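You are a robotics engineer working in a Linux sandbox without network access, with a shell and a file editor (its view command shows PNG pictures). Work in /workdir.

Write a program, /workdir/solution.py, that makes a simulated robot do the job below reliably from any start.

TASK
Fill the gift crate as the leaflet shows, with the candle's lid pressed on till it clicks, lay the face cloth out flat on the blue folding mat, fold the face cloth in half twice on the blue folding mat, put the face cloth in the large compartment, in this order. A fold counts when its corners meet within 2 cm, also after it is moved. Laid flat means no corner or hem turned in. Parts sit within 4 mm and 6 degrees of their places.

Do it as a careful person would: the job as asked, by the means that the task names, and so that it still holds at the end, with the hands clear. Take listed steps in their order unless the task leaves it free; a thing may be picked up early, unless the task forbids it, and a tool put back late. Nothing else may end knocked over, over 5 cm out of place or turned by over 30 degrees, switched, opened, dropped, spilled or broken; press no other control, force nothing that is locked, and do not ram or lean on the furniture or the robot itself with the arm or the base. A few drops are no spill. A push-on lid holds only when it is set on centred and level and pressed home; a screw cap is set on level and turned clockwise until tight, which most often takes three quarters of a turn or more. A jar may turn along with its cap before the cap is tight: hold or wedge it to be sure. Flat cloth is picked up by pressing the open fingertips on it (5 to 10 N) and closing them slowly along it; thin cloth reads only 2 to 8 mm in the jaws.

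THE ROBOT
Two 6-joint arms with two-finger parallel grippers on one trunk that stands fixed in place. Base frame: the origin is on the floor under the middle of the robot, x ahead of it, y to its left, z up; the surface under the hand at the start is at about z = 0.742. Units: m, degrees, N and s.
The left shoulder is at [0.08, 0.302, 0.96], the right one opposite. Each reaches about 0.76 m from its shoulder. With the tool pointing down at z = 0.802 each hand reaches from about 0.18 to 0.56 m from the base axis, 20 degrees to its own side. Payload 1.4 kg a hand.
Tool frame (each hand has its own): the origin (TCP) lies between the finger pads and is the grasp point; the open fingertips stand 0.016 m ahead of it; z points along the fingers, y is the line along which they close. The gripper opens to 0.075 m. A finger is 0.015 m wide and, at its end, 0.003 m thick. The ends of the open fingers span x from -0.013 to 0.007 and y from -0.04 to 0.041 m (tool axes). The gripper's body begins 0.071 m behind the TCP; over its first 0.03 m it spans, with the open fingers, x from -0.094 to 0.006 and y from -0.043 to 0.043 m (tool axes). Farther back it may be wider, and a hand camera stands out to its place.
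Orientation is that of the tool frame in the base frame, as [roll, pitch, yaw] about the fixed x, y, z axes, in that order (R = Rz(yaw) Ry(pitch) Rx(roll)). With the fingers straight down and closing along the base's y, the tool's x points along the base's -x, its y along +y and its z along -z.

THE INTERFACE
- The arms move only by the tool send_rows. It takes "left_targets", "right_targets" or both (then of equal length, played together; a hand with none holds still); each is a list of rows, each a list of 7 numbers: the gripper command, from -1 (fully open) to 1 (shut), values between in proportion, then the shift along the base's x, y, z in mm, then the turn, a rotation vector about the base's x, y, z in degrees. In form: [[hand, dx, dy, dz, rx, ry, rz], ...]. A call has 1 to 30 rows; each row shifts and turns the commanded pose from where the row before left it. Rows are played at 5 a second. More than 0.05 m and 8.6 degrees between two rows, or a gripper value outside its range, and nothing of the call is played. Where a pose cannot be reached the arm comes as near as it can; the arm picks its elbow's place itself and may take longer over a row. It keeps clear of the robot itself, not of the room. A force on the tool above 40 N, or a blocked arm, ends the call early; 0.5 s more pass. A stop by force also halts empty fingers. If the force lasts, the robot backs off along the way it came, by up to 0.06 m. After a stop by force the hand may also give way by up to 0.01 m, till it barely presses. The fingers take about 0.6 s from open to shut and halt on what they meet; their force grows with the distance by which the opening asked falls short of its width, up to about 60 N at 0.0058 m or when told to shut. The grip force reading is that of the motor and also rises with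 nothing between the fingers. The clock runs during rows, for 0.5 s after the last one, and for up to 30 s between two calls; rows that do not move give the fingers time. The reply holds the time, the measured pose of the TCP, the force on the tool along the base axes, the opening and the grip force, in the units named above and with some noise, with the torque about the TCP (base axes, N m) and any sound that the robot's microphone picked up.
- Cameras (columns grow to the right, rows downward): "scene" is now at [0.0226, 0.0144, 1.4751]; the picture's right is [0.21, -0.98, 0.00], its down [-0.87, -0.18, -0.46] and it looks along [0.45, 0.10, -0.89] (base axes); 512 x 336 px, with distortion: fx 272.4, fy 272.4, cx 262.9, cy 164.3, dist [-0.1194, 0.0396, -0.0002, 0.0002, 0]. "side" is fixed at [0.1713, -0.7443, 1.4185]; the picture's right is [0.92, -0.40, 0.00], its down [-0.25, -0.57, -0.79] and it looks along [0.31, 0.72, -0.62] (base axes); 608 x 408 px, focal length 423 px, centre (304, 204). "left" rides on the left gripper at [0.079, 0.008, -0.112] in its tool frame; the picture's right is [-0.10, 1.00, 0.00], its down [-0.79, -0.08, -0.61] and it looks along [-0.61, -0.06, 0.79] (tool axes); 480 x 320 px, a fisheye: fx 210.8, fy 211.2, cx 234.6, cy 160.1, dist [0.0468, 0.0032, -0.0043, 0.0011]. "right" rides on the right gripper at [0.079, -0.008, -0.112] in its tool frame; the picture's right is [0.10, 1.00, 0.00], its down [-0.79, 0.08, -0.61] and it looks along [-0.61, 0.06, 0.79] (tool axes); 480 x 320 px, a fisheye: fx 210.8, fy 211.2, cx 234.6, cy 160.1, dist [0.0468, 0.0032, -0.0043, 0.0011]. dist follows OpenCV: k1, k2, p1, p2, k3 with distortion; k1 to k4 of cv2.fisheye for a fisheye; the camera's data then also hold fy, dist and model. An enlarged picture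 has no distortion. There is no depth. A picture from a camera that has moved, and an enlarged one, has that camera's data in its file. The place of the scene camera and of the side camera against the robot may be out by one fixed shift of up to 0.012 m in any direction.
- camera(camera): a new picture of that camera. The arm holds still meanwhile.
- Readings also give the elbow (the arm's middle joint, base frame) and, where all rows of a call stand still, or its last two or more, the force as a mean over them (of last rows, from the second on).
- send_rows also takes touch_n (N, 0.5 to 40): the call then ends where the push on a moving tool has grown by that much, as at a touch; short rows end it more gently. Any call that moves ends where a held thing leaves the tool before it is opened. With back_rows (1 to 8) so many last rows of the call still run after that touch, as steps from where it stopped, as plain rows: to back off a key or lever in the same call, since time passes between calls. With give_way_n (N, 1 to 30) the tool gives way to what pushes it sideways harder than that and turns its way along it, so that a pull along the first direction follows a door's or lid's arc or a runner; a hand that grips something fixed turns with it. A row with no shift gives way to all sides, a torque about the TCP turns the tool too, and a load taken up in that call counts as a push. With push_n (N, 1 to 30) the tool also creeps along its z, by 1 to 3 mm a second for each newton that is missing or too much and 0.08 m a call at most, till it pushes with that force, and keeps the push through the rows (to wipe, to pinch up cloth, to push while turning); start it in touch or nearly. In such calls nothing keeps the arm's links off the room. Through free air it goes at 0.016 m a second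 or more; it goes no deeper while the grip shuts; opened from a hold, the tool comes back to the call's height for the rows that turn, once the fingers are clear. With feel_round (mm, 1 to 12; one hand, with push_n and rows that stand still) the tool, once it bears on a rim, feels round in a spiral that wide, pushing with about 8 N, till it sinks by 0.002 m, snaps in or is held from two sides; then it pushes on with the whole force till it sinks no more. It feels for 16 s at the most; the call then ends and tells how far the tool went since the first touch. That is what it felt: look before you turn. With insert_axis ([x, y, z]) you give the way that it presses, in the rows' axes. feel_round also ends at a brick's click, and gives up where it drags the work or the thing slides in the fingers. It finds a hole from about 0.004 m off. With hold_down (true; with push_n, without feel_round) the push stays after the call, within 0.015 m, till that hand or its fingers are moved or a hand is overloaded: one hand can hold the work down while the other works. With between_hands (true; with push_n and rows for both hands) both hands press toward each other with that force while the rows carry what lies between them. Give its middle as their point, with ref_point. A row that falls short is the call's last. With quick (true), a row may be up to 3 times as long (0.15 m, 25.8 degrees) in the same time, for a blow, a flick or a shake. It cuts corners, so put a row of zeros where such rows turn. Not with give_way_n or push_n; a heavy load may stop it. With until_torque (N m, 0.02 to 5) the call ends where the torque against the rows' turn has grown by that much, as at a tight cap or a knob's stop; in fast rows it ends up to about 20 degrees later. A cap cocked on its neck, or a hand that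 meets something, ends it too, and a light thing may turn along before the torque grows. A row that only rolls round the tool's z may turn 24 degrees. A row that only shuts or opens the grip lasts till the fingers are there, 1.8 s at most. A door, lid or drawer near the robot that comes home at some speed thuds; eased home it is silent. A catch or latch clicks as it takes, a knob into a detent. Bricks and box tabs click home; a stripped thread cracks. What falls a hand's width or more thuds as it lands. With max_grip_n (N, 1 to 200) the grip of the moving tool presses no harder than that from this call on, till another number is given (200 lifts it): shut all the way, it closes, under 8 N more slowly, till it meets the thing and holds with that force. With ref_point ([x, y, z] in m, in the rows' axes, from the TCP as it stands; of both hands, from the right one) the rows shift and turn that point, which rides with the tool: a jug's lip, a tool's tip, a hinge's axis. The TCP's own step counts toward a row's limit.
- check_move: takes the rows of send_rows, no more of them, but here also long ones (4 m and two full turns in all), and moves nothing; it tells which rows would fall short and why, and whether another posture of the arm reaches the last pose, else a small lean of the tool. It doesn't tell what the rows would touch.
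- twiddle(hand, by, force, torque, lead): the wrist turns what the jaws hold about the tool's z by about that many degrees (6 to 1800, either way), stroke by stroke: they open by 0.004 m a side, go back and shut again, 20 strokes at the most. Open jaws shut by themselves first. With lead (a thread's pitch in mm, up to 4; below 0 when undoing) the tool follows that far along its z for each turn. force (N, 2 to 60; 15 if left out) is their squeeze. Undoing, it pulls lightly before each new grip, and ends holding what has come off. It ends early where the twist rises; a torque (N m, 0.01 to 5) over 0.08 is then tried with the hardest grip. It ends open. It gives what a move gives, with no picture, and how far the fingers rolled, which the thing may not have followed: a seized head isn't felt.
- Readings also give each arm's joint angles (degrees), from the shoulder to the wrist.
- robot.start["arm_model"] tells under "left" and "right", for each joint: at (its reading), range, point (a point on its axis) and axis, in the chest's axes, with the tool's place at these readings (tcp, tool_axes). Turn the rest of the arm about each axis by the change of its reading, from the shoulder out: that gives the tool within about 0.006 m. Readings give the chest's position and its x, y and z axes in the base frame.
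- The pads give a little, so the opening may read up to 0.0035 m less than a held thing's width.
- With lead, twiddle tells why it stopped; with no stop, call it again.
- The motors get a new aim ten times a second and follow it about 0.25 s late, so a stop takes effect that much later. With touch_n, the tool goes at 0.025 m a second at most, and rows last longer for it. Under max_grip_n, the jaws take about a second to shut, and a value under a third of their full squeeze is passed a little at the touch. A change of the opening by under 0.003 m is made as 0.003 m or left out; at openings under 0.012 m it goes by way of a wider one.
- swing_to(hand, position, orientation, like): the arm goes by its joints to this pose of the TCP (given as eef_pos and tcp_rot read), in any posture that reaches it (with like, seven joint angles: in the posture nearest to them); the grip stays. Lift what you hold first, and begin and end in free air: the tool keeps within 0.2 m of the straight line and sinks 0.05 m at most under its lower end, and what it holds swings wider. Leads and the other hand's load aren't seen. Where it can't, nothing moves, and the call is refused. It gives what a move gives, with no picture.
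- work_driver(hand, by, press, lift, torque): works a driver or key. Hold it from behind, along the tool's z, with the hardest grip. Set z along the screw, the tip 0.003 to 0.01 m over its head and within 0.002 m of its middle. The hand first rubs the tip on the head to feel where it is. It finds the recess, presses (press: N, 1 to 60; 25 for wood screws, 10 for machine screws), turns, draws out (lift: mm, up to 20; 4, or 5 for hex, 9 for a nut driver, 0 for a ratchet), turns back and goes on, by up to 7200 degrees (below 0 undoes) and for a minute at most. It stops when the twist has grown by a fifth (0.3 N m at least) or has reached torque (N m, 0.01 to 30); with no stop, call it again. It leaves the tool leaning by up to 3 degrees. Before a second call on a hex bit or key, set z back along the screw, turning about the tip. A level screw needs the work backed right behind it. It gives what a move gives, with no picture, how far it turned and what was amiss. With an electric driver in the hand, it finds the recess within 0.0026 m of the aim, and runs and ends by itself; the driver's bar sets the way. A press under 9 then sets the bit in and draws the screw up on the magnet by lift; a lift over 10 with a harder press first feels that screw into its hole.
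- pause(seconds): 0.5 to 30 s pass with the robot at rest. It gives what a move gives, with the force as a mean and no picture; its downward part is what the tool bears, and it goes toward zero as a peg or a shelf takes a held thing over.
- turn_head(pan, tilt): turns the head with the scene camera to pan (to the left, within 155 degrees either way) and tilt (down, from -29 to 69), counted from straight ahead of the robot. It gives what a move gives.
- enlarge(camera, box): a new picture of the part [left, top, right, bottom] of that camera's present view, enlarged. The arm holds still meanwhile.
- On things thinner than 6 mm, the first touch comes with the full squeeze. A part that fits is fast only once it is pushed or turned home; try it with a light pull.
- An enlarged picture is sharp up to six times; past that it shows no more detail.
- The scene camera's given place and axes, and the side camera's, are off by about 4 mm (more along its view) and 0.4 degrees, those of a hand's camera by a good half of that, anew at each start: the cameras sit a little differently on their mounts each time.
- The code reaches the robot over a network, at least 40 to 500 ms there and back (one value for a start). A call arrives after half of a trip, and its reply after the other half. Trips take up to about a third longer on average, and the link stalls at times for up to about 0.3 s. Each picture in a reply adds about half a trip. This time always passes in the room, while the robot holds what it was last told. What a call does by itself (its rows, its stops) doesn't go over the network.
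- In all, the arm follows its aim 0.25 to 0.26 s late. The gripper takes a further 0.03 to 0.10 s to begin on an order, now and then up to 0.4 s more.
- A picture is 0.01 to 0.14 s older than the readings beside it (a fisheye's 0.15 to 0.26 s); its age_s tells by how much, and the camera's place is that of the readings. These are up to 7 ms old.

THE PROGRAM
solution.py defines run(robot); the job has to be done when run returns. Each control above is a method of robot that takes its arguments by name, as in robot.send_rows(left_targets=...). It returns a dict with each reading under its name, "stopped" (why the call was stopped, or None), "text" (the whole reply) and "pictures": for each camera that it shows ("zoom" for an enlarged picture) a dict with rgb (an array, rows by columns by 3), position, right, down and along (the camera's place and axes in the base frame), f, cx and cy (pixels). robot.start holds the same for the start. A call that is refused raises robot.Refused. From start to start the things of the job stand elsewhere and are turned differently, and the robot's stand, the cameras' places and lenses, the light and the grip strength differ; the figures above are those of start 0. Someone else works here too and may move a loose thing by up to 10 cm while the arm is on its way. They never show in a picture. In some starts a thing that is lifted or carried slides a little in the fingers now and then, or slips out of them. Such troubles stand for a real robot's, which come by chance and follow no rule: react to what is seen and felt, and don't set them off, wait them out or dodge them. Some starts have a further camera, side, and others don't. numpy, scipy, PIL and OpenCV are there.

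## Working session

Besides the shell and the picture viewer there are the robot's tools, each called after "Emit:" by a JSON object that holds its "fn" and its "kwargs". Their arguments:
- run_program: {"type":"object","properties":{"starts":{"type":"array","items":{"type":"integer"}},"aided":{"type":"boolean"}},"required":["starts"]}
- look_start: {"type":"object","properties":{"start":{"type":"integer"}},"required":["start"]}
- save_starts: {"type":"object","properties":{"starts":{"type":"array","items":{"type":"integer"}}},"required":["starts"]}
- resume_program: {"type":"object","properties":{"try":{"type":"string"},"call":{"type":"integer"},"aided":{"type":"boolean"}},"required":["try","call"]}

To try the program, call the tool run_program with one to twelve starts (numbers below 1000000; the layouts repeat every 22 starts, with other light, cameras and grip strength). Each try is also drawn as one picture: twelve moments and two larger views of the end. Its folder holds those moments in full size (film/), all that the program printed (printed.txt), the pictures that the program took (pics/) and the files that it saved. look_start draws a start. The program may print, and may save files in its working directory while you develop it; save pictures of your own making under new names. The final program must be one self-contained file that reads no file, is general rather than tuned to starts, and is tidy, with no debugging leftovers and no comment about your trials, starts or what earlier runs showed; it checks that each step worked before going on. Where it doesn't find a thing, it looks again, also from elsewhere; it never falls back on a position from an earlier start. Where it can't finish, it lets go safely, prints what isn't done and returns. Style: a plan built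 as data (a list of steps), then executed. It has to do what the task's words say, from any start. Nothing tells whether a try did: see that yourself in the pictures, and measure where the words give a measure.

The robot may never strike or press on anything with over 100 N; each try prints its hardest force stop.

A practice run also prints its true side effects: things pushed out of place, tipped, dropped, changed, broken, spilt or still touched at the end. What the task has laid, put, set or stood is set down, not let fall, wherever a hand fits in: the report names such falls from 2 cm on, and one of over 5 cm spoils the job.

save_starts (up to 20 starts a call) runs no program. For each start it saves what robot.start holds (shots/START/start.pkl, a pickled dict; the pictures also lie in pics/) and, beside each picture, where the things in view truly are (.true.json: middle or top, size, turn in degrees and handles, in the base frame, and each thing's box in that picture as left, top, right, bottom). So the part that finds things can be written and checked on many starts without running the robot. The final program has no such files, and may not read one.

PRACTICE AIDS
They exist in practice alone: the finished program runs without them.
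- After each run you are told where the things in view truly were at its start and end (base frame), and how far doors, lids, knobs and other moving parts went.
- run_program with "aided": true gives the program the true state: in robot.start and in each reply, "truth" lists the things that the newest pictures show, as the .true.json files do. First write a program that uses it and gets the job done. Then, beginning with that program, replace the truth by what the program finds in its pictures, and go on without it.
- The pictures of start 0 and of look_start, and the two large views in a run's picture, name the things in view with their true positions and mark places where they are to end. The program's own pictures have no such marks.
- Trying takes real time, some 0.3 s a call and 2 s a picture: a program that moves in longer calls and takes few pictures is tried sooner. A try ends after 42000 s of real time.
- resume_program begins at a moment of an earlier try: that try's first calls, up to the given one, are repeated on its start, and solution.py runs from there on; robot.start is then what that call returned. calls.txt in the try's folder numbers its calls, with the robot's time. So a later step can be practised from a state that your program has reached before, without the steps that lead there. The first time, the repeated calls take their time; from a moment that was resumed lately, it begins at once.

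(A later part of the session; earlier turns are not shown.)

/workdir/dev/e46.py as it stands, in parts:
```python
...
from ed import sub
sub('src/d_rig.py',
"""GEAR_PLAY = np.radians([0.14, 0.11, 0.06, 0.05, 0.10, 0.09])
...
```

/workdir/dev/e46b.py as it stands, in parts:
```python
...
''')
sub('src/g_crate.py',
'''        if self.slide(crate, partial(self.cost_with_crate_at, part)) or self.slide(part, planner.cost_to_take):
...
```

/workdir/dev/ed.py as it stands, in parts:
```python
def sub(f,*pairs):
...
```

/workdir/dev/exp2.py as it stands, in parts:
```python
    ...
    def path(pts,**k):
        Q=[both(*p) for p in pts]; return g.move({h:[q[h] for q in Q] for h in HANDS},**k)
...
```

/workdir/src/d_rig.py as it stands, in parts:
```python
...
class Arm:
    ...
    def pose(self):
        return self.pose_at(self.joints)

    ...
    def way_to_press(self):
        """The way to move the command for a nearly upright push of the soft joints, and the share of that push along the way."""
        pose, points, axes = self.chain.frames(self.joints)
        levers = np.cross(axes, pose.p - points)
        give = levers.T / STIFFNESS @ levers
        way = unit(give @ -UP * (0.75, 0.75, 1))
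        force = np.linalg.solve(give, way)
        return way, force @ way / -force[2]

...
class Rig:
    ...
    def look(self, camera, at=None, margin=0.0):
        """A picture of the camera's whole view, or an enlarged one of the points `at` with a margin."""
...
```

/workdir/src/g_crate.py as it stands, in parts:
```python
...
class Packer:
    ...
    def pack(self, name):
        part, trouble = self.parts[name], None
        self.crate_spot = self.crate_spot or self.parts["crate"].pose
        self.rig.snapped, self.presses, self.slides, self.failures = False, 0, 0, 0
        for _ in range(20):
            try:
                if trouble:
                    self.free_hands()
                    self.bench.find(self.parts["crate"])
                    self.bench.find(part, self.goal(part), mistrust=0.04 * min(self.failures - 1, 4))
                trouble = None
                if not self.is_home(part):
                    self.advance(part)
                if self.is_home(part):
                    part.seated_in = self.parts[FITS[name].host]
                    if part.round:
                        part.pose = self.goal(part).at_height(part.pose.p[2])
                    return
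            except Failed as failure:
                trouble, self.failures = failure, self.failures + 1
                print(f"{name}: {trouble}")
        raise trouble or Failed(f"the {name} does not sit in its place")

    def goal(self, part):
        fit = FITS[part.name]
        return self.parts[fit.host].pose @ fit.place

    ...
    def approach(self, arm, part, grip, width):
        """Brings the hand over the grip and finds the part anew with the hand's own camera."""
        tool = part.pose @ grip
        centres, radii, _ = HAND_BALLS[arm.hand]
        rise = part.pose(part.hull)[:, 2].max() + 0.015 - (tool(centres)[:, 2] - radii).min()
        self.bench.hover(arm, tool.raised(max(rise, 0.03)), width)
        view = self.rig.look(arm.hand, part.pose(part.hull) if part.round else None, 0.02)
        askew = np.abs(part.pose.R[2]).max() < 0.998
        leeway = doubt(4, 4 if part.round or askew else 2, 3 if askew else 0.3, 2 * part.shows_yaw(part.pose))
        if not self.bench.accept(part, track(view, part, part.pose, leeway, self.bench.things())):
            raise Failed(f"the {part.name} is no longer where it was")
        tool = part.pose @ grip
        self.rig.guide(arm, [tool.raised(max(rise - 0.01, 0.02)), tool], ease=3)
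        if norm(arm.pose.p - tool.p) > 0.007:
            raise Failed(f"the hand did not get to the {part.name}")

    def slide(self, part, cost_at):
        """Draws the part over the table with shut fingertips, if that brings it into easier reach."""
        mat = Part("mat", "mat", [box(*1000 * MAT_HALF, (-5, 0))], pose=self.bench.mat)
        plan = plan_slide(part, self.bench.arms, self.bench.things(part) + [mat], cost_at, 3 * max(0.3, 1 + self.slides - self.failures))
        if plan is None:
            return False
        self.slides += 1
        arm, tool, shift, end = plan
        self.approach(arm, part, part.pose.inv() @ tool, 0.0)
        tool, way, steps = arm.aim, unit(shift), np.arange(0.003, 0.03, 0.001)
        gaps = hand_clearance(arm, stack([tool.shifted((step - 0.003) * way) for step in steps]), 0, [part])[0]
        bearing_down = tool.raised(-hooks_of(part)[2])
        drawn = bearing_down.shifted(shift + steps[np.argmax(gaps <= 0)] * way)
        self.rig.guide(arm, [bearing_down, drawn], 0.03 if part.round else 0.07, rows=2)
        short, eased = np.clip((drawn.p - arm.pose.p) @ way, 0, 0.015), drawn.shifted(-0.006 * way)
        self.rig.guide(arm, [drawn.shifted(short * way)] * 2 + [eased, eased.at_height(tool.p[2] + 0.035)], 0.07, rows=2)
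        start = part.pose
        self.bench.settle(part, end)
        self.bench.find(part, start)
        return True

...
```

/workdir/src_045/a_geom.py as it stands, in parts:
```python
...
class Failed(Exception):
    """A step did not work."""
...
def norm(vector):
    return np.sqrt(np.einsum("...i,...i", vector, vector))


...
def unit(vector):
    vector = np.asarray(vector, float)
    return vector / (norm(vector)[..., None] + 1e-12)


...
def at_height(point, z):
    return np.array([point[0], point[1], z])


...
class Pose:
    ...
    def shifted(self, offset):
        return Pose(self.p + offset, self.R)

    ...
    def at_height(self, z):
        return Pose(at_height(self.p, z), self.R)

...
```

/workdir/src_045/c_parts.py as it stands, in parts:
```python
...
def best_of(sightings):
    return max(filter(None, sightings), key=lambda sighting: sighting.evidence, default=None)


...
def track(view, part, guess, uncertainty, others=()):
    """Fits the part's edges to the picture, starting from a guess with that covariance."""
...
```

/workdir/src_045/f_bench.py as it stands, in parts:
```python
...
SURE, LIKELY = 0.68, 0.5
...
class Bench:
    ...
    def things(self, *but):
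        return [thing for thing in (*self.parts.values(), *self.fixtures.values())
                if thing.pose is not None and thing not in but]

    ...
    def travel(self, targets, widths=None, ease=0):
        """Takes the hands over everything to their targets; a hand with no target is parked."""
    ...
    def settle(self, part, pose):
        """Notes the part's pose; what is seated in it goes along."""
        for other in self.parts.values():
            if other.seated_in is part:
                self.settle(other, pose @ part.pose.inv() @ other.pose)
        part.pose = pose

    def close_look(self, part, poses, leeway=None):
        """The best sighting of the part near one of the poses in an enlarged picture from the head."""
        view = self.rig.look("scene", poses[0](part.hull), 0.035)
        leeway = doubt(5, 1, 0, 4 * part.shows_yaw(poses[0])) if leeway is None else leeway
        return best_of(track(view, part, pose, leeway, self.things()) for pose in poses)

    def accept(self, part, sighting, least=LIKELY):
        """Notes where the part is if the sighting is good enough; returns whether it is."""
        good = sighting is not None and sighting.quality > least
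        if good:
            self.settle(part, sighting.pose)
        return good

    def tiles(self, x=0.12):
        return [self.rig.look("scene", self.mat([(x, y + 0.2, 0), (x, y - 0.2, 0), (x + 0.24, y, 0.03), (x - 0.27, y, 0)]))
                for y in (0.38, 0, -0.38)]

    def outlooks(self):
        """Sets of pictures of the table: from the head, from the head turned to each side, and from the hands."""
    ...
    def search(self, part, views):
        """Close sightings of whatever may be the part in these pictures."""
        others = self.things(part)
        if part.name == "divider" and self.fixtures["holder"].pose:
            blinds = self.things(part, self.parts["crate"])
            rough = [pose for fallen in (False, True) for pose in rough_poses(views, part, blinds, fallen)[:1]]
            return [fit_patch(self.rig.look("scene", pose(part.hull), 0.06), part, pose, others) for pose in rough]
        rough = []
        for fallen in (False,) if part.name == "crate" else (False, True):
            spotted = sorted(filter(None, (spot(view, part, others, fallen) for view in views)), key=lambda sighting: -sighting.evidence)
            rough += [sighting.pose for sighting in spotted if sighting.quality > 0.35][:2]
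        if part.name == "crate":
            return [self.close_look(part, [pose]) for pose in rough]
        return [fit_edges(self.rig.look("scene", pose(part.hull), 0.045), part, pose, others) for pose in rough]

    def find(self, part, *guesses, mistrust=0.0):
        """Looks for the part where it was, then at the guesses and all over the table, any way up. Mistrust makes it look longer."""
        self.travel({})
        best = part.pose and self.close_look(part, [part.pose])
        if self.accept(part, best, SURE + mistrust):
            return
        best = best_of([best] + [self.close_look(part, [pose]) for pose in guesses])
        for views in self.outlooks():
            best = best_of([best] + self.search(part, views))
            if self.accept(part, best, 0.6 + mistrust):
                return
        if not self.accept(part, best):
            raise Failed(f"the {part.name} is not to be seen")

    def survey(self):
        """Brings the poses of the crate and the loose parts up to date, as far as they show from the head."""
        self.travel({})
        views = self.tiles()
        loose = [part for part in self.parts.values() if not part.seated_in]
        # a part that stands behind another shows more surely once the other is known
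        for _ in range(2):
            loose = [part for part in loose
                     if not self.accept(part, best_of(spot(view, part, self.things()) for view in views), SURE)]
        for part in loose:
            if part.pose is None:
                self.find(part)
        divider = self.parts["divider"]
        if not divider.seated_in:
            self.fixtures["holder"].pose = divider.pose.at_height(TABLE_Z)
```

```bash
cd /workdir; sed -n '/PACK lid/,$p' runs/046_start607/log.txt | cut -c1-160 | awk '{k=$1; if ($3=="track" && c[k]++>2) next; print}' | head -90
```

```text
[346 531s] PACK lid
[346 531s]  SLIDE lid right [ 8.  14.3 13. ] [ 0.79  0.3  -0.54] [ -0. -60.   0.] to [ 0.71  -0.127  0.74 ] 0
[347 538s]    travel r [ 0.706 -0.054  0.792] m 8.5 lag [ 0.05  0.19  0.48 -0.56  0.38 -0.45] o 0.0
[348 538s]    track lid q 0.78 moved [-5.8  0.8 -1.4] 0.6° err [-6.1  1.5 -1.1] lean 0.6/0
[349 540s]    guide r z 0.7605 off [-0.8 -1.   0. ] [-0.1  0.2  0. ] F [-4. -2.  3.] o 0.0
[350 544s]    guide r z 0.7485 off [-0.6 -1.8 -1.6] [ 0.1  0.1 -0.1] F [ 6.  2. -2.] o 0.0
[351 546s]    guide r z 0.7955 off [ 1.8  0.2 -1.3] [0.2 0.1 0.2] F [ 5.  2. -2.] o 0.0
[351 546s]  FIND lid
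[353 551s]    track lid q 0.19 moved [-3.  10.3 -0.1] 0.0° err [ -3.6 -44.    0.1] lean 0.0/0
[354 551s]    track lid q 0.81 moved [ 5.8 -6.2  2.1] 0.0° err [-0.3  0.3  1. ] lean 0.6/0
[360 551s]    spot lid q 0.95 err [ 0.  -0.1  0.3] lean 0.0/0
[360 551s]    spot lid q 0.95 err [-12.3   1.4  13.4] lean 90.0/0
[361 551s]    track lid q 0.80 moved [-0.7  0.3  1.1] 1.4° err [-3.4  0.6  4.4] lean 1.4/0
[361 551s]    track lid q 0.55 moved [ 0.6 -0.8 -0.5] 4.6° err [-35.8   3.4  39.8] lean 4.6/0
[361 551s]    track lid q 0.74 moved [ 10.4  -0.9 -11. ] 16.8° err [-12.4   1.7  14.2] lean 1.4/0
[362 551s]    track lid q 0.79 moved [ 5.3 -0.5 -5.7] 5.6° err [-9.8  1.2 10.7] lean 84.9/0
[362 551s]    track lid q 0.62 moved [ 0.8  1.4 -0.6] 4.3° err [-47.9   7.1  52.8] lean 91.0/0
[362 551s]    track lid q 0.62 moved [-3.   1.5  3.4] 18.3° err [-38.1   5.6  41.8] lean 89.9/0
[362 551s]  SLIDE lid right [ 8.1 14.2 12.8] [ 0.79  0.29 -0.54] [ -0. -60.   0.] to [ 0.71  -0.132  0.741] 0
[363 561s]    travel r [ 0.706 -0.059  0.793] m 10.0 lag [ 0.17 -0.09  0.88 -1.47  0.48 -0.73] o 0.0
[364 561s]    track lid q 0.80 moved [-4.3  1.2 -2.5] 0.6° err [-5.1  1.4 -1. ] lean 1.8/0
[365 563s]    guide r z 0.7607 off [ 0.3 -0.6  0.9] [ 0.1 -0.  -0.1] F [-5. -2.  2.] o 0.0
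[366 567s]    guide r z 0.7487 off [-0.4 -1.5 -0.6] [-0.1 -0.1  0.1] F [ 5.  2. -2.] o 0.0
[367 569s]    guide r z 0.7957 off [-0.8 -0.5  0.1] [ 0.1 -0.   0.4] F [ 4.  1. -2.] o 0.0
[367 569s]  FIND lid
[369 574s]    track lid q 0.07 moved [-3.  -1.2 -0. ] 0.0° err [ -0.  -60.9   1.5] lean 2.0/0
[370 574s]    track lid q 0.76 moved [ 1.4 -0.8  0.9] 0.0° err [ 0.3  0.6 -0.1] lean 1.8/0
[376 574s]    spot lid q 0.95 err [-0.2  0.5  0.2] lean 0.0/0
[376 574s]    spot lid q 0.95 err [-12.5   1.9  13.4] lean 90.0/0
[376 574s]    spot lid q 0.82 err [  90.4 -149.1   13.3] lean 90.0/0
[377 574s]    track lid q 0.75 moved [-1.   0.1  0.9] 1.6° err [-3.9  0.9  4.1] lean 1.6/0
[377 574s]    track lid q 0.54 moved [-3.5 -0.7  3.3] 4.2° err [-39.9   4.   43.6] lean 4.2/0
[377 574s]    track lid q 0.69 moved [  9.8  -1.1 -11. ] 17.0° err [-13.    2.   14.2] lean 1.1/0
[378 574s]    track lid q 0.74 moved [ 5.  -0.5 -5.6] 7.7° err [-10.2   1.7  10.8] lean 94.7/0
[378 574s]    track lid q 0.61 moved [ 2.8 -1.5 -3. ] 6.8° err [-45.9   4.7  50.4] lean 87.0/0
[378 574s]    track lid q 0.64 moved [-3.  -0.7  3.4] 20.1° err [-38.1   4.   41.8] lean 89.4/0
[379 574s]    track lid q 0.52 moved [ 3.  -4.   1.1] 12.8° err [  90.2 -152.2   17.4] lean 82.4/0
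[379 574s]    track lid q 0.70 moved [ -2.8 -12.9   4.3] 14.4° err [  45.7 -149.5   57.6] lean 81.5/0
[379 574s]    track lid q 0.36 moved [4.1 0.7 0.7] 20.5° err [  68.3 -140.6   39. ] lean 87.8/0
[379 574s]  DRAG lid [ 0.779 -0.228  0.783] [-0.18 -0.97  0.13]
[380 586s]    travel r [ 0.769 -0.226  0.829] m 8.7 lag [ 0.09  0.97 -1.15 -0.49  0.49 -0.39] o 0.0519
[381 586s]    track lid q 0.32 moved [-5.4  5.  -0.3] 3.5° err [  66.2 -151.5   36.7] lean 79.8/0
[381 586s] PRINT lid: the lid is no longer where it was
[381 586s]  FREE_HANDS
[383 588s]  FIND crate
[385 592s]    track crate q 0.89 moved [ 0.1 -0.4 -0.7] 0.0° err [ 0.5 -0.1 -0.7] yaw -0.3 lean 0.0/0
[385 592s]  FIND lid
[386 592s]    track lid q 0.77 moved [ 1.3 -0.3 -0.4] 0.1° err [  72.9 -156.8   36.6] lean 82.3/0
[386 592s]  DRAG lid [ 0.78  -0.229  0.783] [-0.18 -0.98  0.13]
[387 599s]    travel r [ 0.77  -0.227  0.829] m 7.8 lag [ 0.09  0.8  -1.01 -0.44  0.66 -0.63] o 0.0519
[388 599s]    track lid q 0.31 moved [-6.   5.3 -0.3] 3.7° err [  67.  -151.4   36.3] lean 79.7/0
[388 599s] PRINT lid: the lid is no longer where it was
[388 599s]  FREE_HANDS
[390 602s]  FIND crate
[392 606s]    track crate q 0.88 moved [ 0.3 -0.1 -0.2] 0.0° err [ 0.9 -0.2 -0.9] yaw -0.3 lean 0.0/0
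[392 606s]  FIND lid
[393 606s]    track lid q 0.78 moved [ 0.4 -0.1 -0.4] 0.0° err [  73.4 -156.9   36.2] lean 82.3/0
[393 606s]  DRAG lid [ 0.781 -0.229  0.782] [-0.18 -0.98  0.13]
[394 612s]    travel r [ 0.771 -0.227  0.828] m 7.5 lag [ 0.06  0.52 -0.32 -1.03  0.58 -0.5 ] o 0.0519
[395 612s]    track lid q 0.32 moved [-5.7  5.8 -1. ] 3.8° err [  67.7 -151.1   35.2] lean 80.5/0
[395 612s] PRINT lid: the lid is no longer where it was
[395 612s]  FREE_HANDS
[397 615s]  FIND crate
[399 619s]    track crate q 0.89 moved [-0.2 -0.1 -0.2] 0.0° err [ 0.7 -0.3 -1.1] yaw -0.3 lean 0.0/0
[399 619s]  FIND lid
[400 619s]    track lid q 0.77 moved [ 0.3 -0.1 -0.4] 0.0° err [  73.7 -157.    35.8] lean 82.3/0
[400 619s]  DRAG lid [ 0.781 -0.229  0.782] [-0.18 -0.98  0.13]
[401 626s]    travel r [ 0.771 -0.227  0.828] m 7.2 lag [ 0.07  0.38 -0.35 -0.5   0.25 -0.43] o 0.0519
[402 626s]    track lid q 0.31 moved [-5.3  6.8 -0.7] 4.4° err [  68.4 -150.2   35.1] lean 79.0/0
[402 626s] PRINT lid: the lid is no longer where it was
[402 626s]  FREE_HANDS
[404 629s]  FIND crate
[406 633s]    track crate q 0.89 moved [0.2 0.1 0.1] 0.0° err [ 0.9 -0.2 -0.9] yaw -0.3 lean 0.0/0
[406 633s]  FIND lid
[407 633s]    track lid q 0.77 moved [ 1.3 -0.3 -0.3] 0.0° err [  75.  -157.3   35.5] lean 82.3/0
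[408 633s]    track lid q 0.36 moved [1.4 0.2 0.3] 0.0° err [-113.5 -370.2   55. ] lean 0.0/0
[414 633s]    spot lid q 0.95 err [-0.1  0.5  0.2] lean 0.0/0
[414 633s]    spot lid q 0.95 err [-12.4   1.9  13.3] lean 90.0/0
[415 633s]    track lid q 0.75 moved [-1.3  0.1  1.2] 1.5° err [-4.1  0.9  4.4] lean 1.5/0
[415 633s]    track lid q 0.63 moved [-3.   1.5  3.7] 6.3° err [-39.3   6.3  43.9] lean 6.3/0
[415 633s]    track lid q 0.52 moved [-2.3 -0.4  1.8] 14.6° err [-25.    2.8  27. ] lean 3.6/0
[416 633s]    track lid q 0.74 moved [ 4.7 -0.5 -5.3] 5.3° err [-10.4   1.7  11. ] lean 85.4/0
[416 633s]    track lid q 0.60 moved [ 4.3  0.6 -4.5] 2.4° err [-44.3   6.8  48.9] lean 91.8/0
[416 633s]    track lid q 0.63 moved [-2.4  1.3  2.9] 17.5° err [-37.4   5.9  41.2] lean 90.6/0
[416 633s]  DRAG lid [ 0.782 -0.229  0.782] [-0.18 -0.98  0.13]
[417 643s]    travel r [ 0.773 -0.227  0.828] m 6.3 lag [ 0.06  0.03  0.36 -1.03  0.35 -0.38] o 0.0519
[418 643s]    track lid q 0.28 moved [-8.3 -2.7 -6.7] 3.2° err [  66.7 -160.    28.8] lean 79.8/0
[418 643s] PRINT lid: the lid is no longer where it was
[418 643s]  FREE_HANDS
[420 646s]  FIND crate
```

```bash
cd /workdir; grep -E "^\[(208|226|269|313|357) " runs/046_start600/log.txt | grep track | cut -c1-160; python3 dev/show.py 3 0.9 046_600:205,208,226,357 046_607:379,381; sed -n 160,380p src/c_parts.py
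```

```text
[208 302s]    track shower gel q 0.28 moved [ 2.   4.6 -4.2] 3.8° err [-19.   -5.6  22.9] lean 96.5/90
[226 320s]    track shower gel q 0.28 moved [-1.7  3.4 -2.3] 2.6° err [-22.8  -6.8  24.8] lean 95.3/90
[269 364s]    track shower gel q 0.28 moved [-0.3  4.7 -1.4] 3.0° err [-20.8  -5.3  25.2] lean 95.6/90
[313 409s]    track shower gel q 0.25 moved [-2.6  3.7 -1. ] 1.3° err [-23.7  -6.5  26. ] lean 93.5/90
[357 454s]    track shower gel q 0.30 moved [ 0.1  2.6 -8.6] 2.4° err [-21.   -7.7  18.5] lean 95.0/90
6

@dataclass
class Sighting:
    """A fitted pose, the share of the part's visible edge points that bear it out, and how many there are."""
    pose: Pose
    quality: float
    points: int

    @property
    def evidence(self):
        return (self.quality - 0.45) * min(self.points, 260)


def best_of(sightings):
    return max(filter(None, sightings), key=lambda sighting: sighting.evidence, default=None)


def doubt(across, height, lean, yaw):
    """Covariance of a shift in millimetres and a turn in degrees about a part's middle, in the room's axes."""
    return np.diag(np.r_[np.array([across, across, height]) / 1000, np.radians([lean, lean, yaw])] ** 2 + 1e-12)


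def displaced(part, pose, twist):
    middle, turn = pose(part.middle), rotation(twist[3:])
    return Pose(turn @ (pose.p - middle) + middle + twist[:3], turn @ pose.R)


def edge_profiles(view, part, guess, twist, others, spread):
    """Searches across each visible edge of the part.

    Gives how a twist moves the edges, in pixels, and for every offset searched the way to the nearest edge seen.
    """
    pose = displaced(part, guess, twist)
    points, along = part.edges(pose, view.pose.p, others, twist[:3] * bool(part.seated_in))
    pixels = view.project(points)
    keep = view.contains(pixels, 4) & ~view.lookup(view.fingers, pixels)
    points, along, pixels = points[keep], along[keep], pixels[keep]
    if len(points) < 20:
        return None, None
    tangent = unit(view.project(points + 1e-4 * along) - pixels)
    normal = tangent[:, ::-1] * (1, -1)
    per_shift = np.stack([dot(view.project(points + 1e-5 * e) - pixels, normal) / 1e-5 for e in np.eye(3)], 1)
    slope = np.c_[per_shift, np.cross(points - pose(part.middle), per_shift)]
    reach = int(min(3 * norm(slope @ spread).max(), 90)) + 5
    offsets = np.arange(-reach - 1, reach + 2)
    grid = (pixels[:, None] + offsets[:, None] * normal[:, None]).astype(np.float32)
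    right, down = (cv2.remap(image, grid[..., 0], grid[..., 1], cv2.INTER_LINEAR) for image in view.gradients)
    strength, sideways = (norm(right * d[:, :1, None] + down * d[:, 1:, None]) for d in (normal, tangent))
    before, here, after = strength[:, :-2], strength[:, 1:-1], strength[:, 2:]
    peak = ((here > before) & (here >= after) & (here > view.grain) & (here > 2 * sideways[:, 1:-1])
            & (here > 0.45 * ndimage.maximum_filter1d(here, 9)))
    places = offsets[1:-1] + (after - before) / (2 * np.maximum(2 * here - before - after, 1e-9))
    below = np.maximum.accumulate(np.where(peak, places, -1e3), 1) - offsets[1:-1]
    above = np.minimum.accumulate(np.where(peak, places, 1e3)[:, ::-1], 1)[:, ::-1] - offsets[1:-1]
    return slope, np.where(np.abs(below) < np.abs(above), below, above)


def best_twist(slope, gaps, spread):
    """Random search, coarse to fine, for the twist that brings most edges onto edges in the picture."""
    random = np.random.default_rng(0)
    rows = thin_out(np.arange(len(gaps)), 140)
    moves, reach, misses = (slope @ spread)[rows], gaps.shape[1] // 2, np.abs(gaps)
    best = np.zeros((1, 6))
    for size in (1.2, 0.5, 0.25, 0.12, 0.06):
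        tries = np.r_[best, best[random.integers(len(best), size=900)] + size * random.normal(size=(900, 6))]
        at = np.clip(np.rint(tries @ moves.T).astype(int) + reach, 0, 2 * reach)
        tolerance = max(1.5, size * reach / 7)
        cost = np.minimum(misses[rows, at] / tolerance, 1).mean(1) + 0.004 * dot(tries, tries)
        best = tries[np.argsort(cost)[:15]]
    return spread @ best[0]


def track(view, part, guess, uncertainty, others=()):
    """Fits the part's edges to the picture, starting from a guess with that covariance."""
    spread, twist = np.linalg.cholesky(uncertainty), np.zeros(6)
    others = [other for other in others if other is not part and other.pose is not None]
    for share, tolerance in ((1, 0), (0.3, 0), (0, 3.0), (0, 2.0), (0, 1.5), (0, 1.5)):
        slope, gaps = edge_profiles(view, part, guess, twist, others, spread * share)
        if slope is None:
            return Sighting(guess, 0.0, len(part.hull))
        if share:
            twist = twist + best_twist(slope, gaps, spread * share)
            continue
        gap = gaps[:, gaps.shape[1] // 2]
        blur = np.maximum(1, 0.00025 * norm(slope[:, :3]))
        weighted = slope.T * np.maximum(1 - (gap / (1.5 * tolerance * blur)) ** 2, 0) ** 2 / (1.5 * blur) ** 2
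        prior = np.linalg.inv(uncertainty)
        twist = twist + np.linalg.solve(weighted @ slope + prior, weighted @ gap - prior @ twist)
    return Sighting(displaced(part, guess, twist), (np.abs(gap) < 1.3 * blur).sum() / (len(gap) + 10), len(gap))


# colours that may be mistaken for one another
LOOKALIKES = {"cork": ("wood",), "orange": ("wood", "cork"), "gold": ("wood", "cork", "gold"), "white": ("wood", "white")}


def convex_mask(view, pixels):
    mask = np.zeros(view.rgb.shape[:2], np.uint8)
    return (cv2.fillConvexPoly(mask, cv2.convexHull(np.rint(pixels).astype(np.int32)), 1) if len(pixels) else mask) > 0


def resting_poses(part, fallen):
    """The ways in which the part may stand or lie on the table, with its middle over the origin."""
    if fallen:
        return [part.resting(UP * TABLE_Z, about(UP, yaw) @ about(EX, 90)) for yaw in range(0, 360, 12 if part.round else 8)]
    yaws = {"crate": range(-30, 31, 5), "divider": range(-90, 90, 6), "insert": range(-90, 90, 9)}
    return [level(UP * (TABLE_Z + HOLDER_FLOOR * (part.name == "divider")), yaw) for yaw in yaws.get(part.name, [0])]


def half_turns(part, pose, upright):
    """The pose, and the other poses that give the part about the same outline."""
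    axes = {"crate": [], "divider": [], "lid": [], "insert": [UP, EX, EY]}.get(part.name, [EY])
    poses = [pose] + [displaced(part, pose, np.r_[0, 0, 0, np.pi * pose.R @ axis]) for axis in axes]
    return [pose for pose in poses if pose.lean < 45 or not upright]


def patches(view, part, others):
    """The pixels that have the part's colour and don't belong to another thing. The crate's wood shows by its shade of yellow."""
    mask, yellow = view.mask(part.colour) & ~view.mask("table"), view.hsv[..., 0] - 12 * view.hsv[..., 2]
    for other in others:
        if other is not part and other.pose is not None and other.colour in LOOKALIKES.get(part.colour, ()):
            own = (yellow > 26.7) & (yellow < 41) if other.colour == "wood" and part.colour != "white" else True
            mask &= ~(convex_mask(view, view.project(other.pose(other.hull))) & own)
    return mask


def matches(view, part, others, fallen):
    """Poses on the table at which the part's outline fits a patch of its colour, each with a score."""
    mask, bright = patches(view, part, others), view.hsv[..., 2]
    table = convex_mask(view, pixels_of(shrink(view.mask("table") & (bright > np.percentile(bright, 90) / 2), 7)))
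    count, labels, stats, centres = cv2.connectedComponentsWithStats(grow(mask, 5).astype(np.uint8))
    for blob in 1 + np.argsort(-stats[1:, 4])[:12]:
        for rest in resting_poses(part, fallen):
            middle = rest(part.middle)
            spot = view.on_plane(centres[blob], middle[2])
            outline = view.project(rest(part.hull) + spot - middle) - centres[blob]
            outline = cv2.convexHull(np.rint(outline).astype(np.int32))
            area, size = cv2.contourArea(outline), np.abs(outline).max() + 6
            if norm(spot[:2]) > 1.05 or area < 12 or stats[blob, 4] < 0.15 * area:
                break
            inside = cv2.fillConvexPoly(np.zeros((2 * size + 1,) * 2, np.uint8), outline + size, 1) > 0
            ring = grow(inside, 11) & ~inside
            kernel = (inside / inside.sum() - ring / ring.sum()).astype(np.float32)
            left, top, width, height = stats[blob, :4]
            window = np.pad(mask, size)[top:top + height + 2 * size, left:left + width + 2 * size]
            _, score, _, at = cv2.minMaxLoc(cv2.matchTemplate(window.astype(np.float32), kernel, cv2.TM_CCORR))
            spot = view.on_plane(np.add(at, (left, top)), middle[2])
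            if score > 0.2 and view.lookup(table, view.project(at_height(spot, TABLE_Z))):
                yield score, rest.shifted(spot - middle)


def rough_poses(views, part, others, fallen):
    """The three best matches that differ from one another."""
    poses = []
    for _, pose in sorted((match for view in views for match in matches(view, part, others, fallen)), key=lambda match: -match[0]):
        if all(norm(pose(part.middle) - other(part.middle)) > 0.02 or abs(wrap(pose.angle_to(other), 180)) > 20 for other in poses):
            poses.append(pose)
    return poses[:3]


def grounded(view, part, pose, others):
    """The pose moved along the line of sight till the part rests on the table or on other things."""
    core = pose(part.middle + 0.96 * (np.r_[part.hull, (part.hull + np.roll(part.hull, 1, 0)) / 2] - part.middle))
    ray = pose(part.middle) - view.pose.p
    shifts = (TABLE_Z + np.arange(0, 0.06, 0.001) - pose(part.hull)[:, 2].min())[:, None] * ray / ray[2]
    return pose.shifted(shifts[np.argmax(gaps_to(others, core + shifts[:, None], 0).min(1) > -0.001)])


def fit_patch(view, part, guess, others):
    """Fits a plain part, which may have fallen on other things at any slant, to its patch of colour and to its edges."""
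    near = grow(convex_mask(view, view.project(guess(part.hull))), 61)
    pixels = pixels_of(grow(largest_blob(shrink(patches(view, part, []), 3) & near), 5))
    ways = np.array([direction(angle)[:2] for angle in range(0, 360, 10)]).T
    patch, bounds = convex_mask(view, pixels), (pixels @ ways).max(0, initial=-1e3)

    def outlined(pose, leeway):
        def misfit(twist):
            return (view.project(displaced(part, pose, twist)(part.hull)) @ ways).max(0) - bounds
        return displaced(part, pose, solve(misfit, np.sqrt(np.diag(leeway)), spread=4.0))

    def tracked(pose, leeway, credit):
        sighting = track(view, part, pose, leeway, others)
        shape = convex_mask(view, view.project(part.edges(sighting.pose, view.pose.p, others)[0]))
        overlap = (shape & patch).sum() / ((shape | patch).sum() + 1)
        return Sighting(sighting.pose, credit + 0.3 * sighting.quality - 2 * (1 - overlap), 2 * len(part.hull))

    flat = guess.raised(CRATE_FLOOR * any(other.distance(guess(part.middle)) < 0 for other in others))
    sightings = [tracked(pose, doubt(6, 1, 0, 5), 0.7) for pose in (flat, outlined(flat, doubt(10, 0, 0, 10)))]
    for way in map(direction, range(0, 360, 60)):
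        pose = displaced(part, guess, np.r_[0, 0, 0, np.radians(25) * way])
        for leeway in (doubt(10, 5, 10, 10), doubt(3, 0.5, 5, 5)):
            pose = grounded(view, part, outlined(pose, leeway), others)
        sightings.append(tracked(pose, doubt(2, 1, 3, 2), 0.63))
    return best_of(sightings)


def fit_edges(view, part, guess, others):
    """Fits a part that has marks, and may have fallen on other things at any slant, by its edges alone."""
    ray = guess(part.middle) - view.pose.p
    poses = [displaced(part, pose, np.r_[rise * ray / ray[2], np.radians(slant) * direction(way)]) for pose in half_turns(part, guess, False)
             for rise, slant, way in [(0.003, 0, 0), (0.04, 0, 0)] + [(0.025, 18, guess.yaw + way) for way in range(0, 360, 90)]]
    for leeway, kept in ((doubt(8, 4, 10, 6), 8), (doubt(4, 3, 6, 3), 4), (doubt(2, 1, 3, 2), 1)):
        sightings = sorted((track(view, part, pose, leeway, others) for pose in poses), key=lambda sighting: -sighting.evidence)[:kept]
        poses = [grounded(view, part, sighting.pose, others) for sighting in sightings]
    # the outline is the same any way up: the marks decide
    twins = [track(view, part, pose, doubt(1, 1, 1, 1), others) for pose in half_turns(part, sightings[0].pose, False)]
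    return max(twins, key=lambda twin: (twin.quality - 0.75 * sightings[0].quality) * twin.points)


def spot(view, part, others, fallen=False):
    """The best sighting of the part anywhere in the picture, standing or lying; or None."""
    sightings = [track(view, part, pose, doubt(6, 1, 0, 5 * part.shows_yaw(pose)), others)
                 for rough in rough_poses([view], part, others, fallen) for pose in half_turns(part, rough, not fallen)]
    sightings = [sighting for sighting in sightings if view.contains(view.project(sighting.pose(part.hull))).mean() > 0.85]
    for twin in (other for other in others if other.colour == part.colour and other is not part):
        sightings = [sighting for sighting in sightings if np.median(twin.distance(sighting.pose(part.hull))) > 0.015]
    return best_of(sightings)
```

View /workdir/view/a.png

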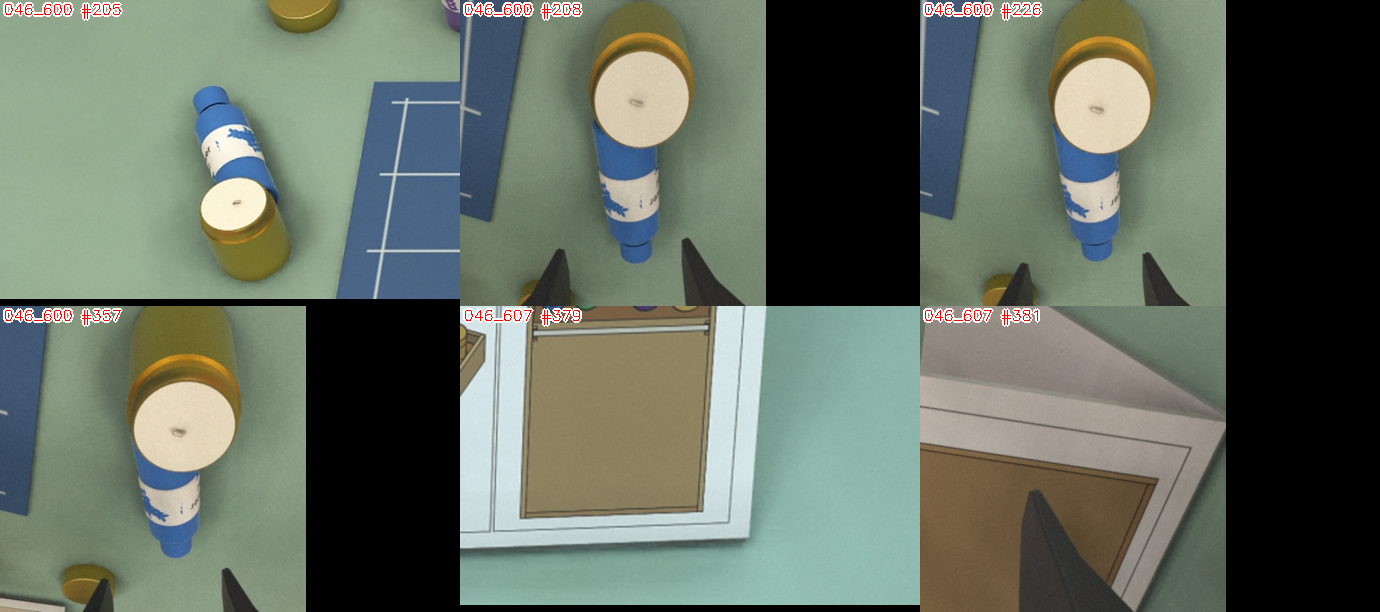

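```bash
cd /workdir; cat > dev/e47.py <<'E'
import sys; sys.path.insert(0,'dev')
from ed import sub
sub('src/f_bench.py',
'''        for fallen in (False,) if part.name == "crate" else (False, True):''',
'''        for fallen in (False,) if part.name in ("crate", "lid") else (False, True):''',
'''        """Looks for the part where it was, then at the guesses and all over the table, any way up. Mistrust makes it look longer."""
        self.travel({})
        best = part.pose and self.close_look(part, [part.pose])
        if self.accept(part, best, SURE + mistrust):
            return
        best = best_of([best] + [self.close_look(part, [pose]) for pose in guesses])
        for views in self.outlooks():
            best = best_of([best] + self.search(part, views))
            if self.accept(part, best, 0.6 + mistrust):
                return
        if not self.accept(part, best):
            raise Failed(f"the {part.name} is not to be seen")

    def survey(self):
        """Brings the poses of the crate and the loose parts up to date, as far as they show from the head."""
        self.travel({})
        views = self.tiles()
        loose = [part for part in self.parts.values() if not part.seated_in]
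''','''        """Looks for the part where it was, then at the guesses and all over the table, any way up.

        Mistrust makes it look longer, and counts against sightings that leave the part where it was.
        """
        def judged(sighting):
            unmoved = part.pose is not None and norm(sighting.pose(part.middle) - part.pose(part.middle)) < 0.012
            return replace(sighting, quality=sighting.quality - mistrust * unmoved)

        self.travel({})
        best = part.pose and judged(self.close_look(part, [part.pose]))
        if self.accept(part, best, SURE):
            return
        best = best_of([best] + [judged(self.close_look(part, [pose])) for pose in guesses])
        for views in self.outlooks():
            best = best_of([best, *map(judged, self.search(part, views))])
            if self.accept(part, best, 0.6 + mistrust):
                return
        if not self.accept(part, best, LIKELY - mistrust):
            raise Failed(f"the {part.name} is not to be seen")

    def survey(self, *but):
        """Brings the poses of the crate and the loose parts up to date."""
        self.travel({})
        views = self.tiles()
        loose = [part for part in self.parts.values() if not part.seated_in and part not in but]
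''',
'''            if part.pose is None:
                self.find(part)
        divider = self.parts["divider"]
        if not divider.seated_in:
            self.fixtures["holder"].pose = divider.pose.at_height(TABLE_Z)
''','''            if part.pose is None or self.close_look(part, [part.pose]).quality < 0.35:
                self.find(part)
        holder = self.fixtures["holder"]
        holder.pose = holder.pose or self.parts["divider"].pose.at_height(TABLE_Z)
''')
sub('src/g_crate.py',
'''                    self.bench.find(self.parts["crate"])
                    self.bench.find(part, self.goal(part)''','''                    self.bench.find(self.parts["crate"])
                    self.bench.survey(self.parts["crate"], part)
                    self.bench.find(part, self.goal(part)''',
'''        if not self.bench.accept(part, track(view, part, part.pose, leeway, self.bench.things())):
            raise Failed(f"the {part.name} is no longer where it was")
''','''        if not self.bench.accept(part, track(view, part, part.pose, leeway, things)):
            # a picture from the head leaves open how far along its line of sight a part lies
            view, ray = self.rig.look(arm.hand), unit(part.pose(part.middle) - self.rig.head.pose.p)
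            guesses = [part.pose.shifted(0.01 * step * ray) for step in range(-4, 6)]
            self.bench.accept(part, best_of(track(view, part, guess, leeway, things) for guess in guesses), SURE)
            raise Failed(f"the {part.name} is no longer where it was")
''',
'''        askew = np.abs(part.pose.R[2]).max() < 0.998
''','''        askew, things = np.abs(part.pose.R[2]).max() < 0.998, self.bench.things()
''',
'''        start = part.pose
        self.bench.settle(part, end)
        self.bench.find(part, start)
''','''        likely, other = (part.pose, end) if part.round else (end, part.pose)
        self.bench.settle(part, likely)
        self.bench.find(part, other)
''')
sub('src/d_rig.py',"way = unit(give @ -UP * (0.75, 0.75, 1))","way = unit(give @ -UP * (0.9, 0.9, 1))")
E
python3 dev/e47.py; for s in 595 596 601 603 604 609 610 613 614 615; do echo == $s; grep -E "SLIDE (l|b|s|c)[^r]|PRINT|DRAG|DROP" runs/046_start$s/log.txt | cut -c1-150 ; done
```

```text
== 595
[131 199s] PRINT lotion: a hand was stopped on its way: stopped in row 5 (right hand): the held thing left the tool; the commanded pose is now the mea
[175 263s] DROP shower gel from r 0.616
[175 263s] PRINT shower gel: the held thing left the tool
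[234 360s] DROP candle from r 0.666
[234 360s] PRINT candle: the held thing left the tool
[274 416s] PRINT bath salts: a hand was stopped on its way: stopped in row 16 (left hand): the held thing left the tool; the commanded pose is now the
[346 524s] PRINT All steps are done.
== 596
[148 226s] PRINT lotion: a hand was stopped on its way: stopped in row 4 (right hand): the held thing left the tool; the commanded pose is now the mea
[190 287s] DROP shower gel from r 0.638
[190 287s] PRINT shower gel: the held thing left the tool
[248 380s] DROP candle from r 0.604
[248 380s] PRINT candle: the held thing left the tool
[267 397s] PRINT candle: the candle is no longer where it was
[376 565s] PRINT All steps are done.
== 601
[187 297s] DROP shower gel from r 0.594
[187 297s] PRINT shower gel: the held thing left the tool
[251 409s] DROP candle from r 0.691
[251 409s] PRINT candle: the held thing left the tool
[356 594s] PRINT All steps are done.
== 603
[150 237s] DROP lotion from r 0.605
[150 237s] PRINT lotion: the held thing left the tool
[168 262s] PRINT lotion: the jaws did not close on the lotion
[178 280s] PRINT lotion: the jaws did not close on the lotion
[188 298s] PRINT lotion: the jaws did not close on the lotion
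[207 325s] PRINT lotion: the jaws did not close on the lotion
[374 634s] PRINT All steps are done.
== 604
[88 168s] DROP lip balm from r 0.691
[88 168s] PRINT lip balm: the held thing left the tool
[102 176s]  DRAG lip balm [ 0.667 -0.034  0.751] [ 1.   -0.04 -0.05]
[188 378s] DROP shower gel from r 0.655
[188 378s] PRINT shower gel: the held thing left the tool
[338 674s] PRINT All steps are done.
== 609
[58 82s] PRINT insert: the insert is no longer where it was
[88 135s] PRINT insert: a hand was stopped on its way: stopped in row 7 (right hand): the held thing left the tool; the commanded pose is now the meas
[134 215s] DROP lip balm from r 0.644
[134 215s] PRINT lip balm: the held thing left the tool
[194 320s] DROP lotion from r 0.659
[194 320s] PRINT lotion: the held thing left the tool
[368 625s] PRINT All steps are done.
== 610
[124 202s] DROP lotion from r 0.663
[124 202s] PRINT lotion: the held thing left the tool
[138 209s]  DRAG lotion [0.664 0.056 0.756] [ 0.79 -0.61 -0.05]
[222 359s] PRINT candle: the candle is no longer where it was
[246 391s] DROP candle from r 0.640
[246 391s] PRINT candle: the held thing left the tool
[267 416s] PRINT candle: a hand was stopped on its way: stopped in row 5 (left hand): the held thing left the tool; the commanded pose is now the meas
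[324 506s] PRINT bath salts: a hand was stopped on its way: stopped in row 9 (right hand): the held thing left the tool; the commanded pose is now the
[398 611s] PRINT All steps are done.
== 613
[82 134s] DROP lip balm from r 0.665
[82 134s] PRINT lip balm: the held thing left the tool
[180 305s] PRINT shower gel: the insert is no longer where it was
[218 374s] DROP candle from r 0.621
[218 374s] PRINT candle: the held thing left the tool
[294 495s]  SLIDE lid left [14.4 -0.6 13. ] [ 0.86 -0.08 -0.5 ] [-60.   0.   0.] to [0.715 0.235 0.74 ] 0
[312 520s]  SLIDE lid left [14.4 -0.6 12.8] [ 0.86 -0.08 -0.5 ] [-60.   0.   0.] to [0.711 0.236 0.741] 0
[330 551s]  SLIDE lid left [14.4 -0.6 12.8] [ 0.86 -0.08 -0.5 ] [-60.   0.   0.] to [0.707 0.235 0.742] 0
[348 583s]  SLIDE lid left [14.4 -0.6 12.8] [ 0.86 -0.08 -0.5 ] [-60.   0.   0.] to [0.705 0.236 0.741] 0
[366 614s]  SLIDE lid left [14.4 -0.6 12.8] [ 0.86 -0.08 -0.5 ] [-60.   0.   0.] to [0.702 0.235 0.741] 0
[384 646s]  SLIDE lid left [  8.4 -12.7  12.8] [ 0.84 -0.09 -0.54] [-48.5  35.3   0. ] to [0.71  0.27  0.741] 0
[403 702s] PRINT lid: the lid is no longer where it was
[421 724s] PRINT lid: the lid is no longer where it was
[428 741s] PRINT lid: the lid is no longer where it was
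[468 803s] PRINT All steps are done.
== 614
[85 118s] DROP lip balm from r 0.705
[85 118s] PRINT lip balm: the held thing left the tool
[99 125s]  DRAG lip balm [0.716 0.409 0.75 ] [ 0.96 -0.27 -0.02]
[311 501s] PRINT All steps are done.
== 615
[177 317s] PRINT candle: the candle is no longer where it was
[228 407s] DROP bath salts from r 0.656
[228 407s] PRINT bath salts: the held thing left the tool
[265 477s] PRINT bath salts: a hand was stopped on its way: stopped in row 5 (right hand): the held thing left the tool; the commanded pose is now the
[345 622s] PRINT All steps are done.
```

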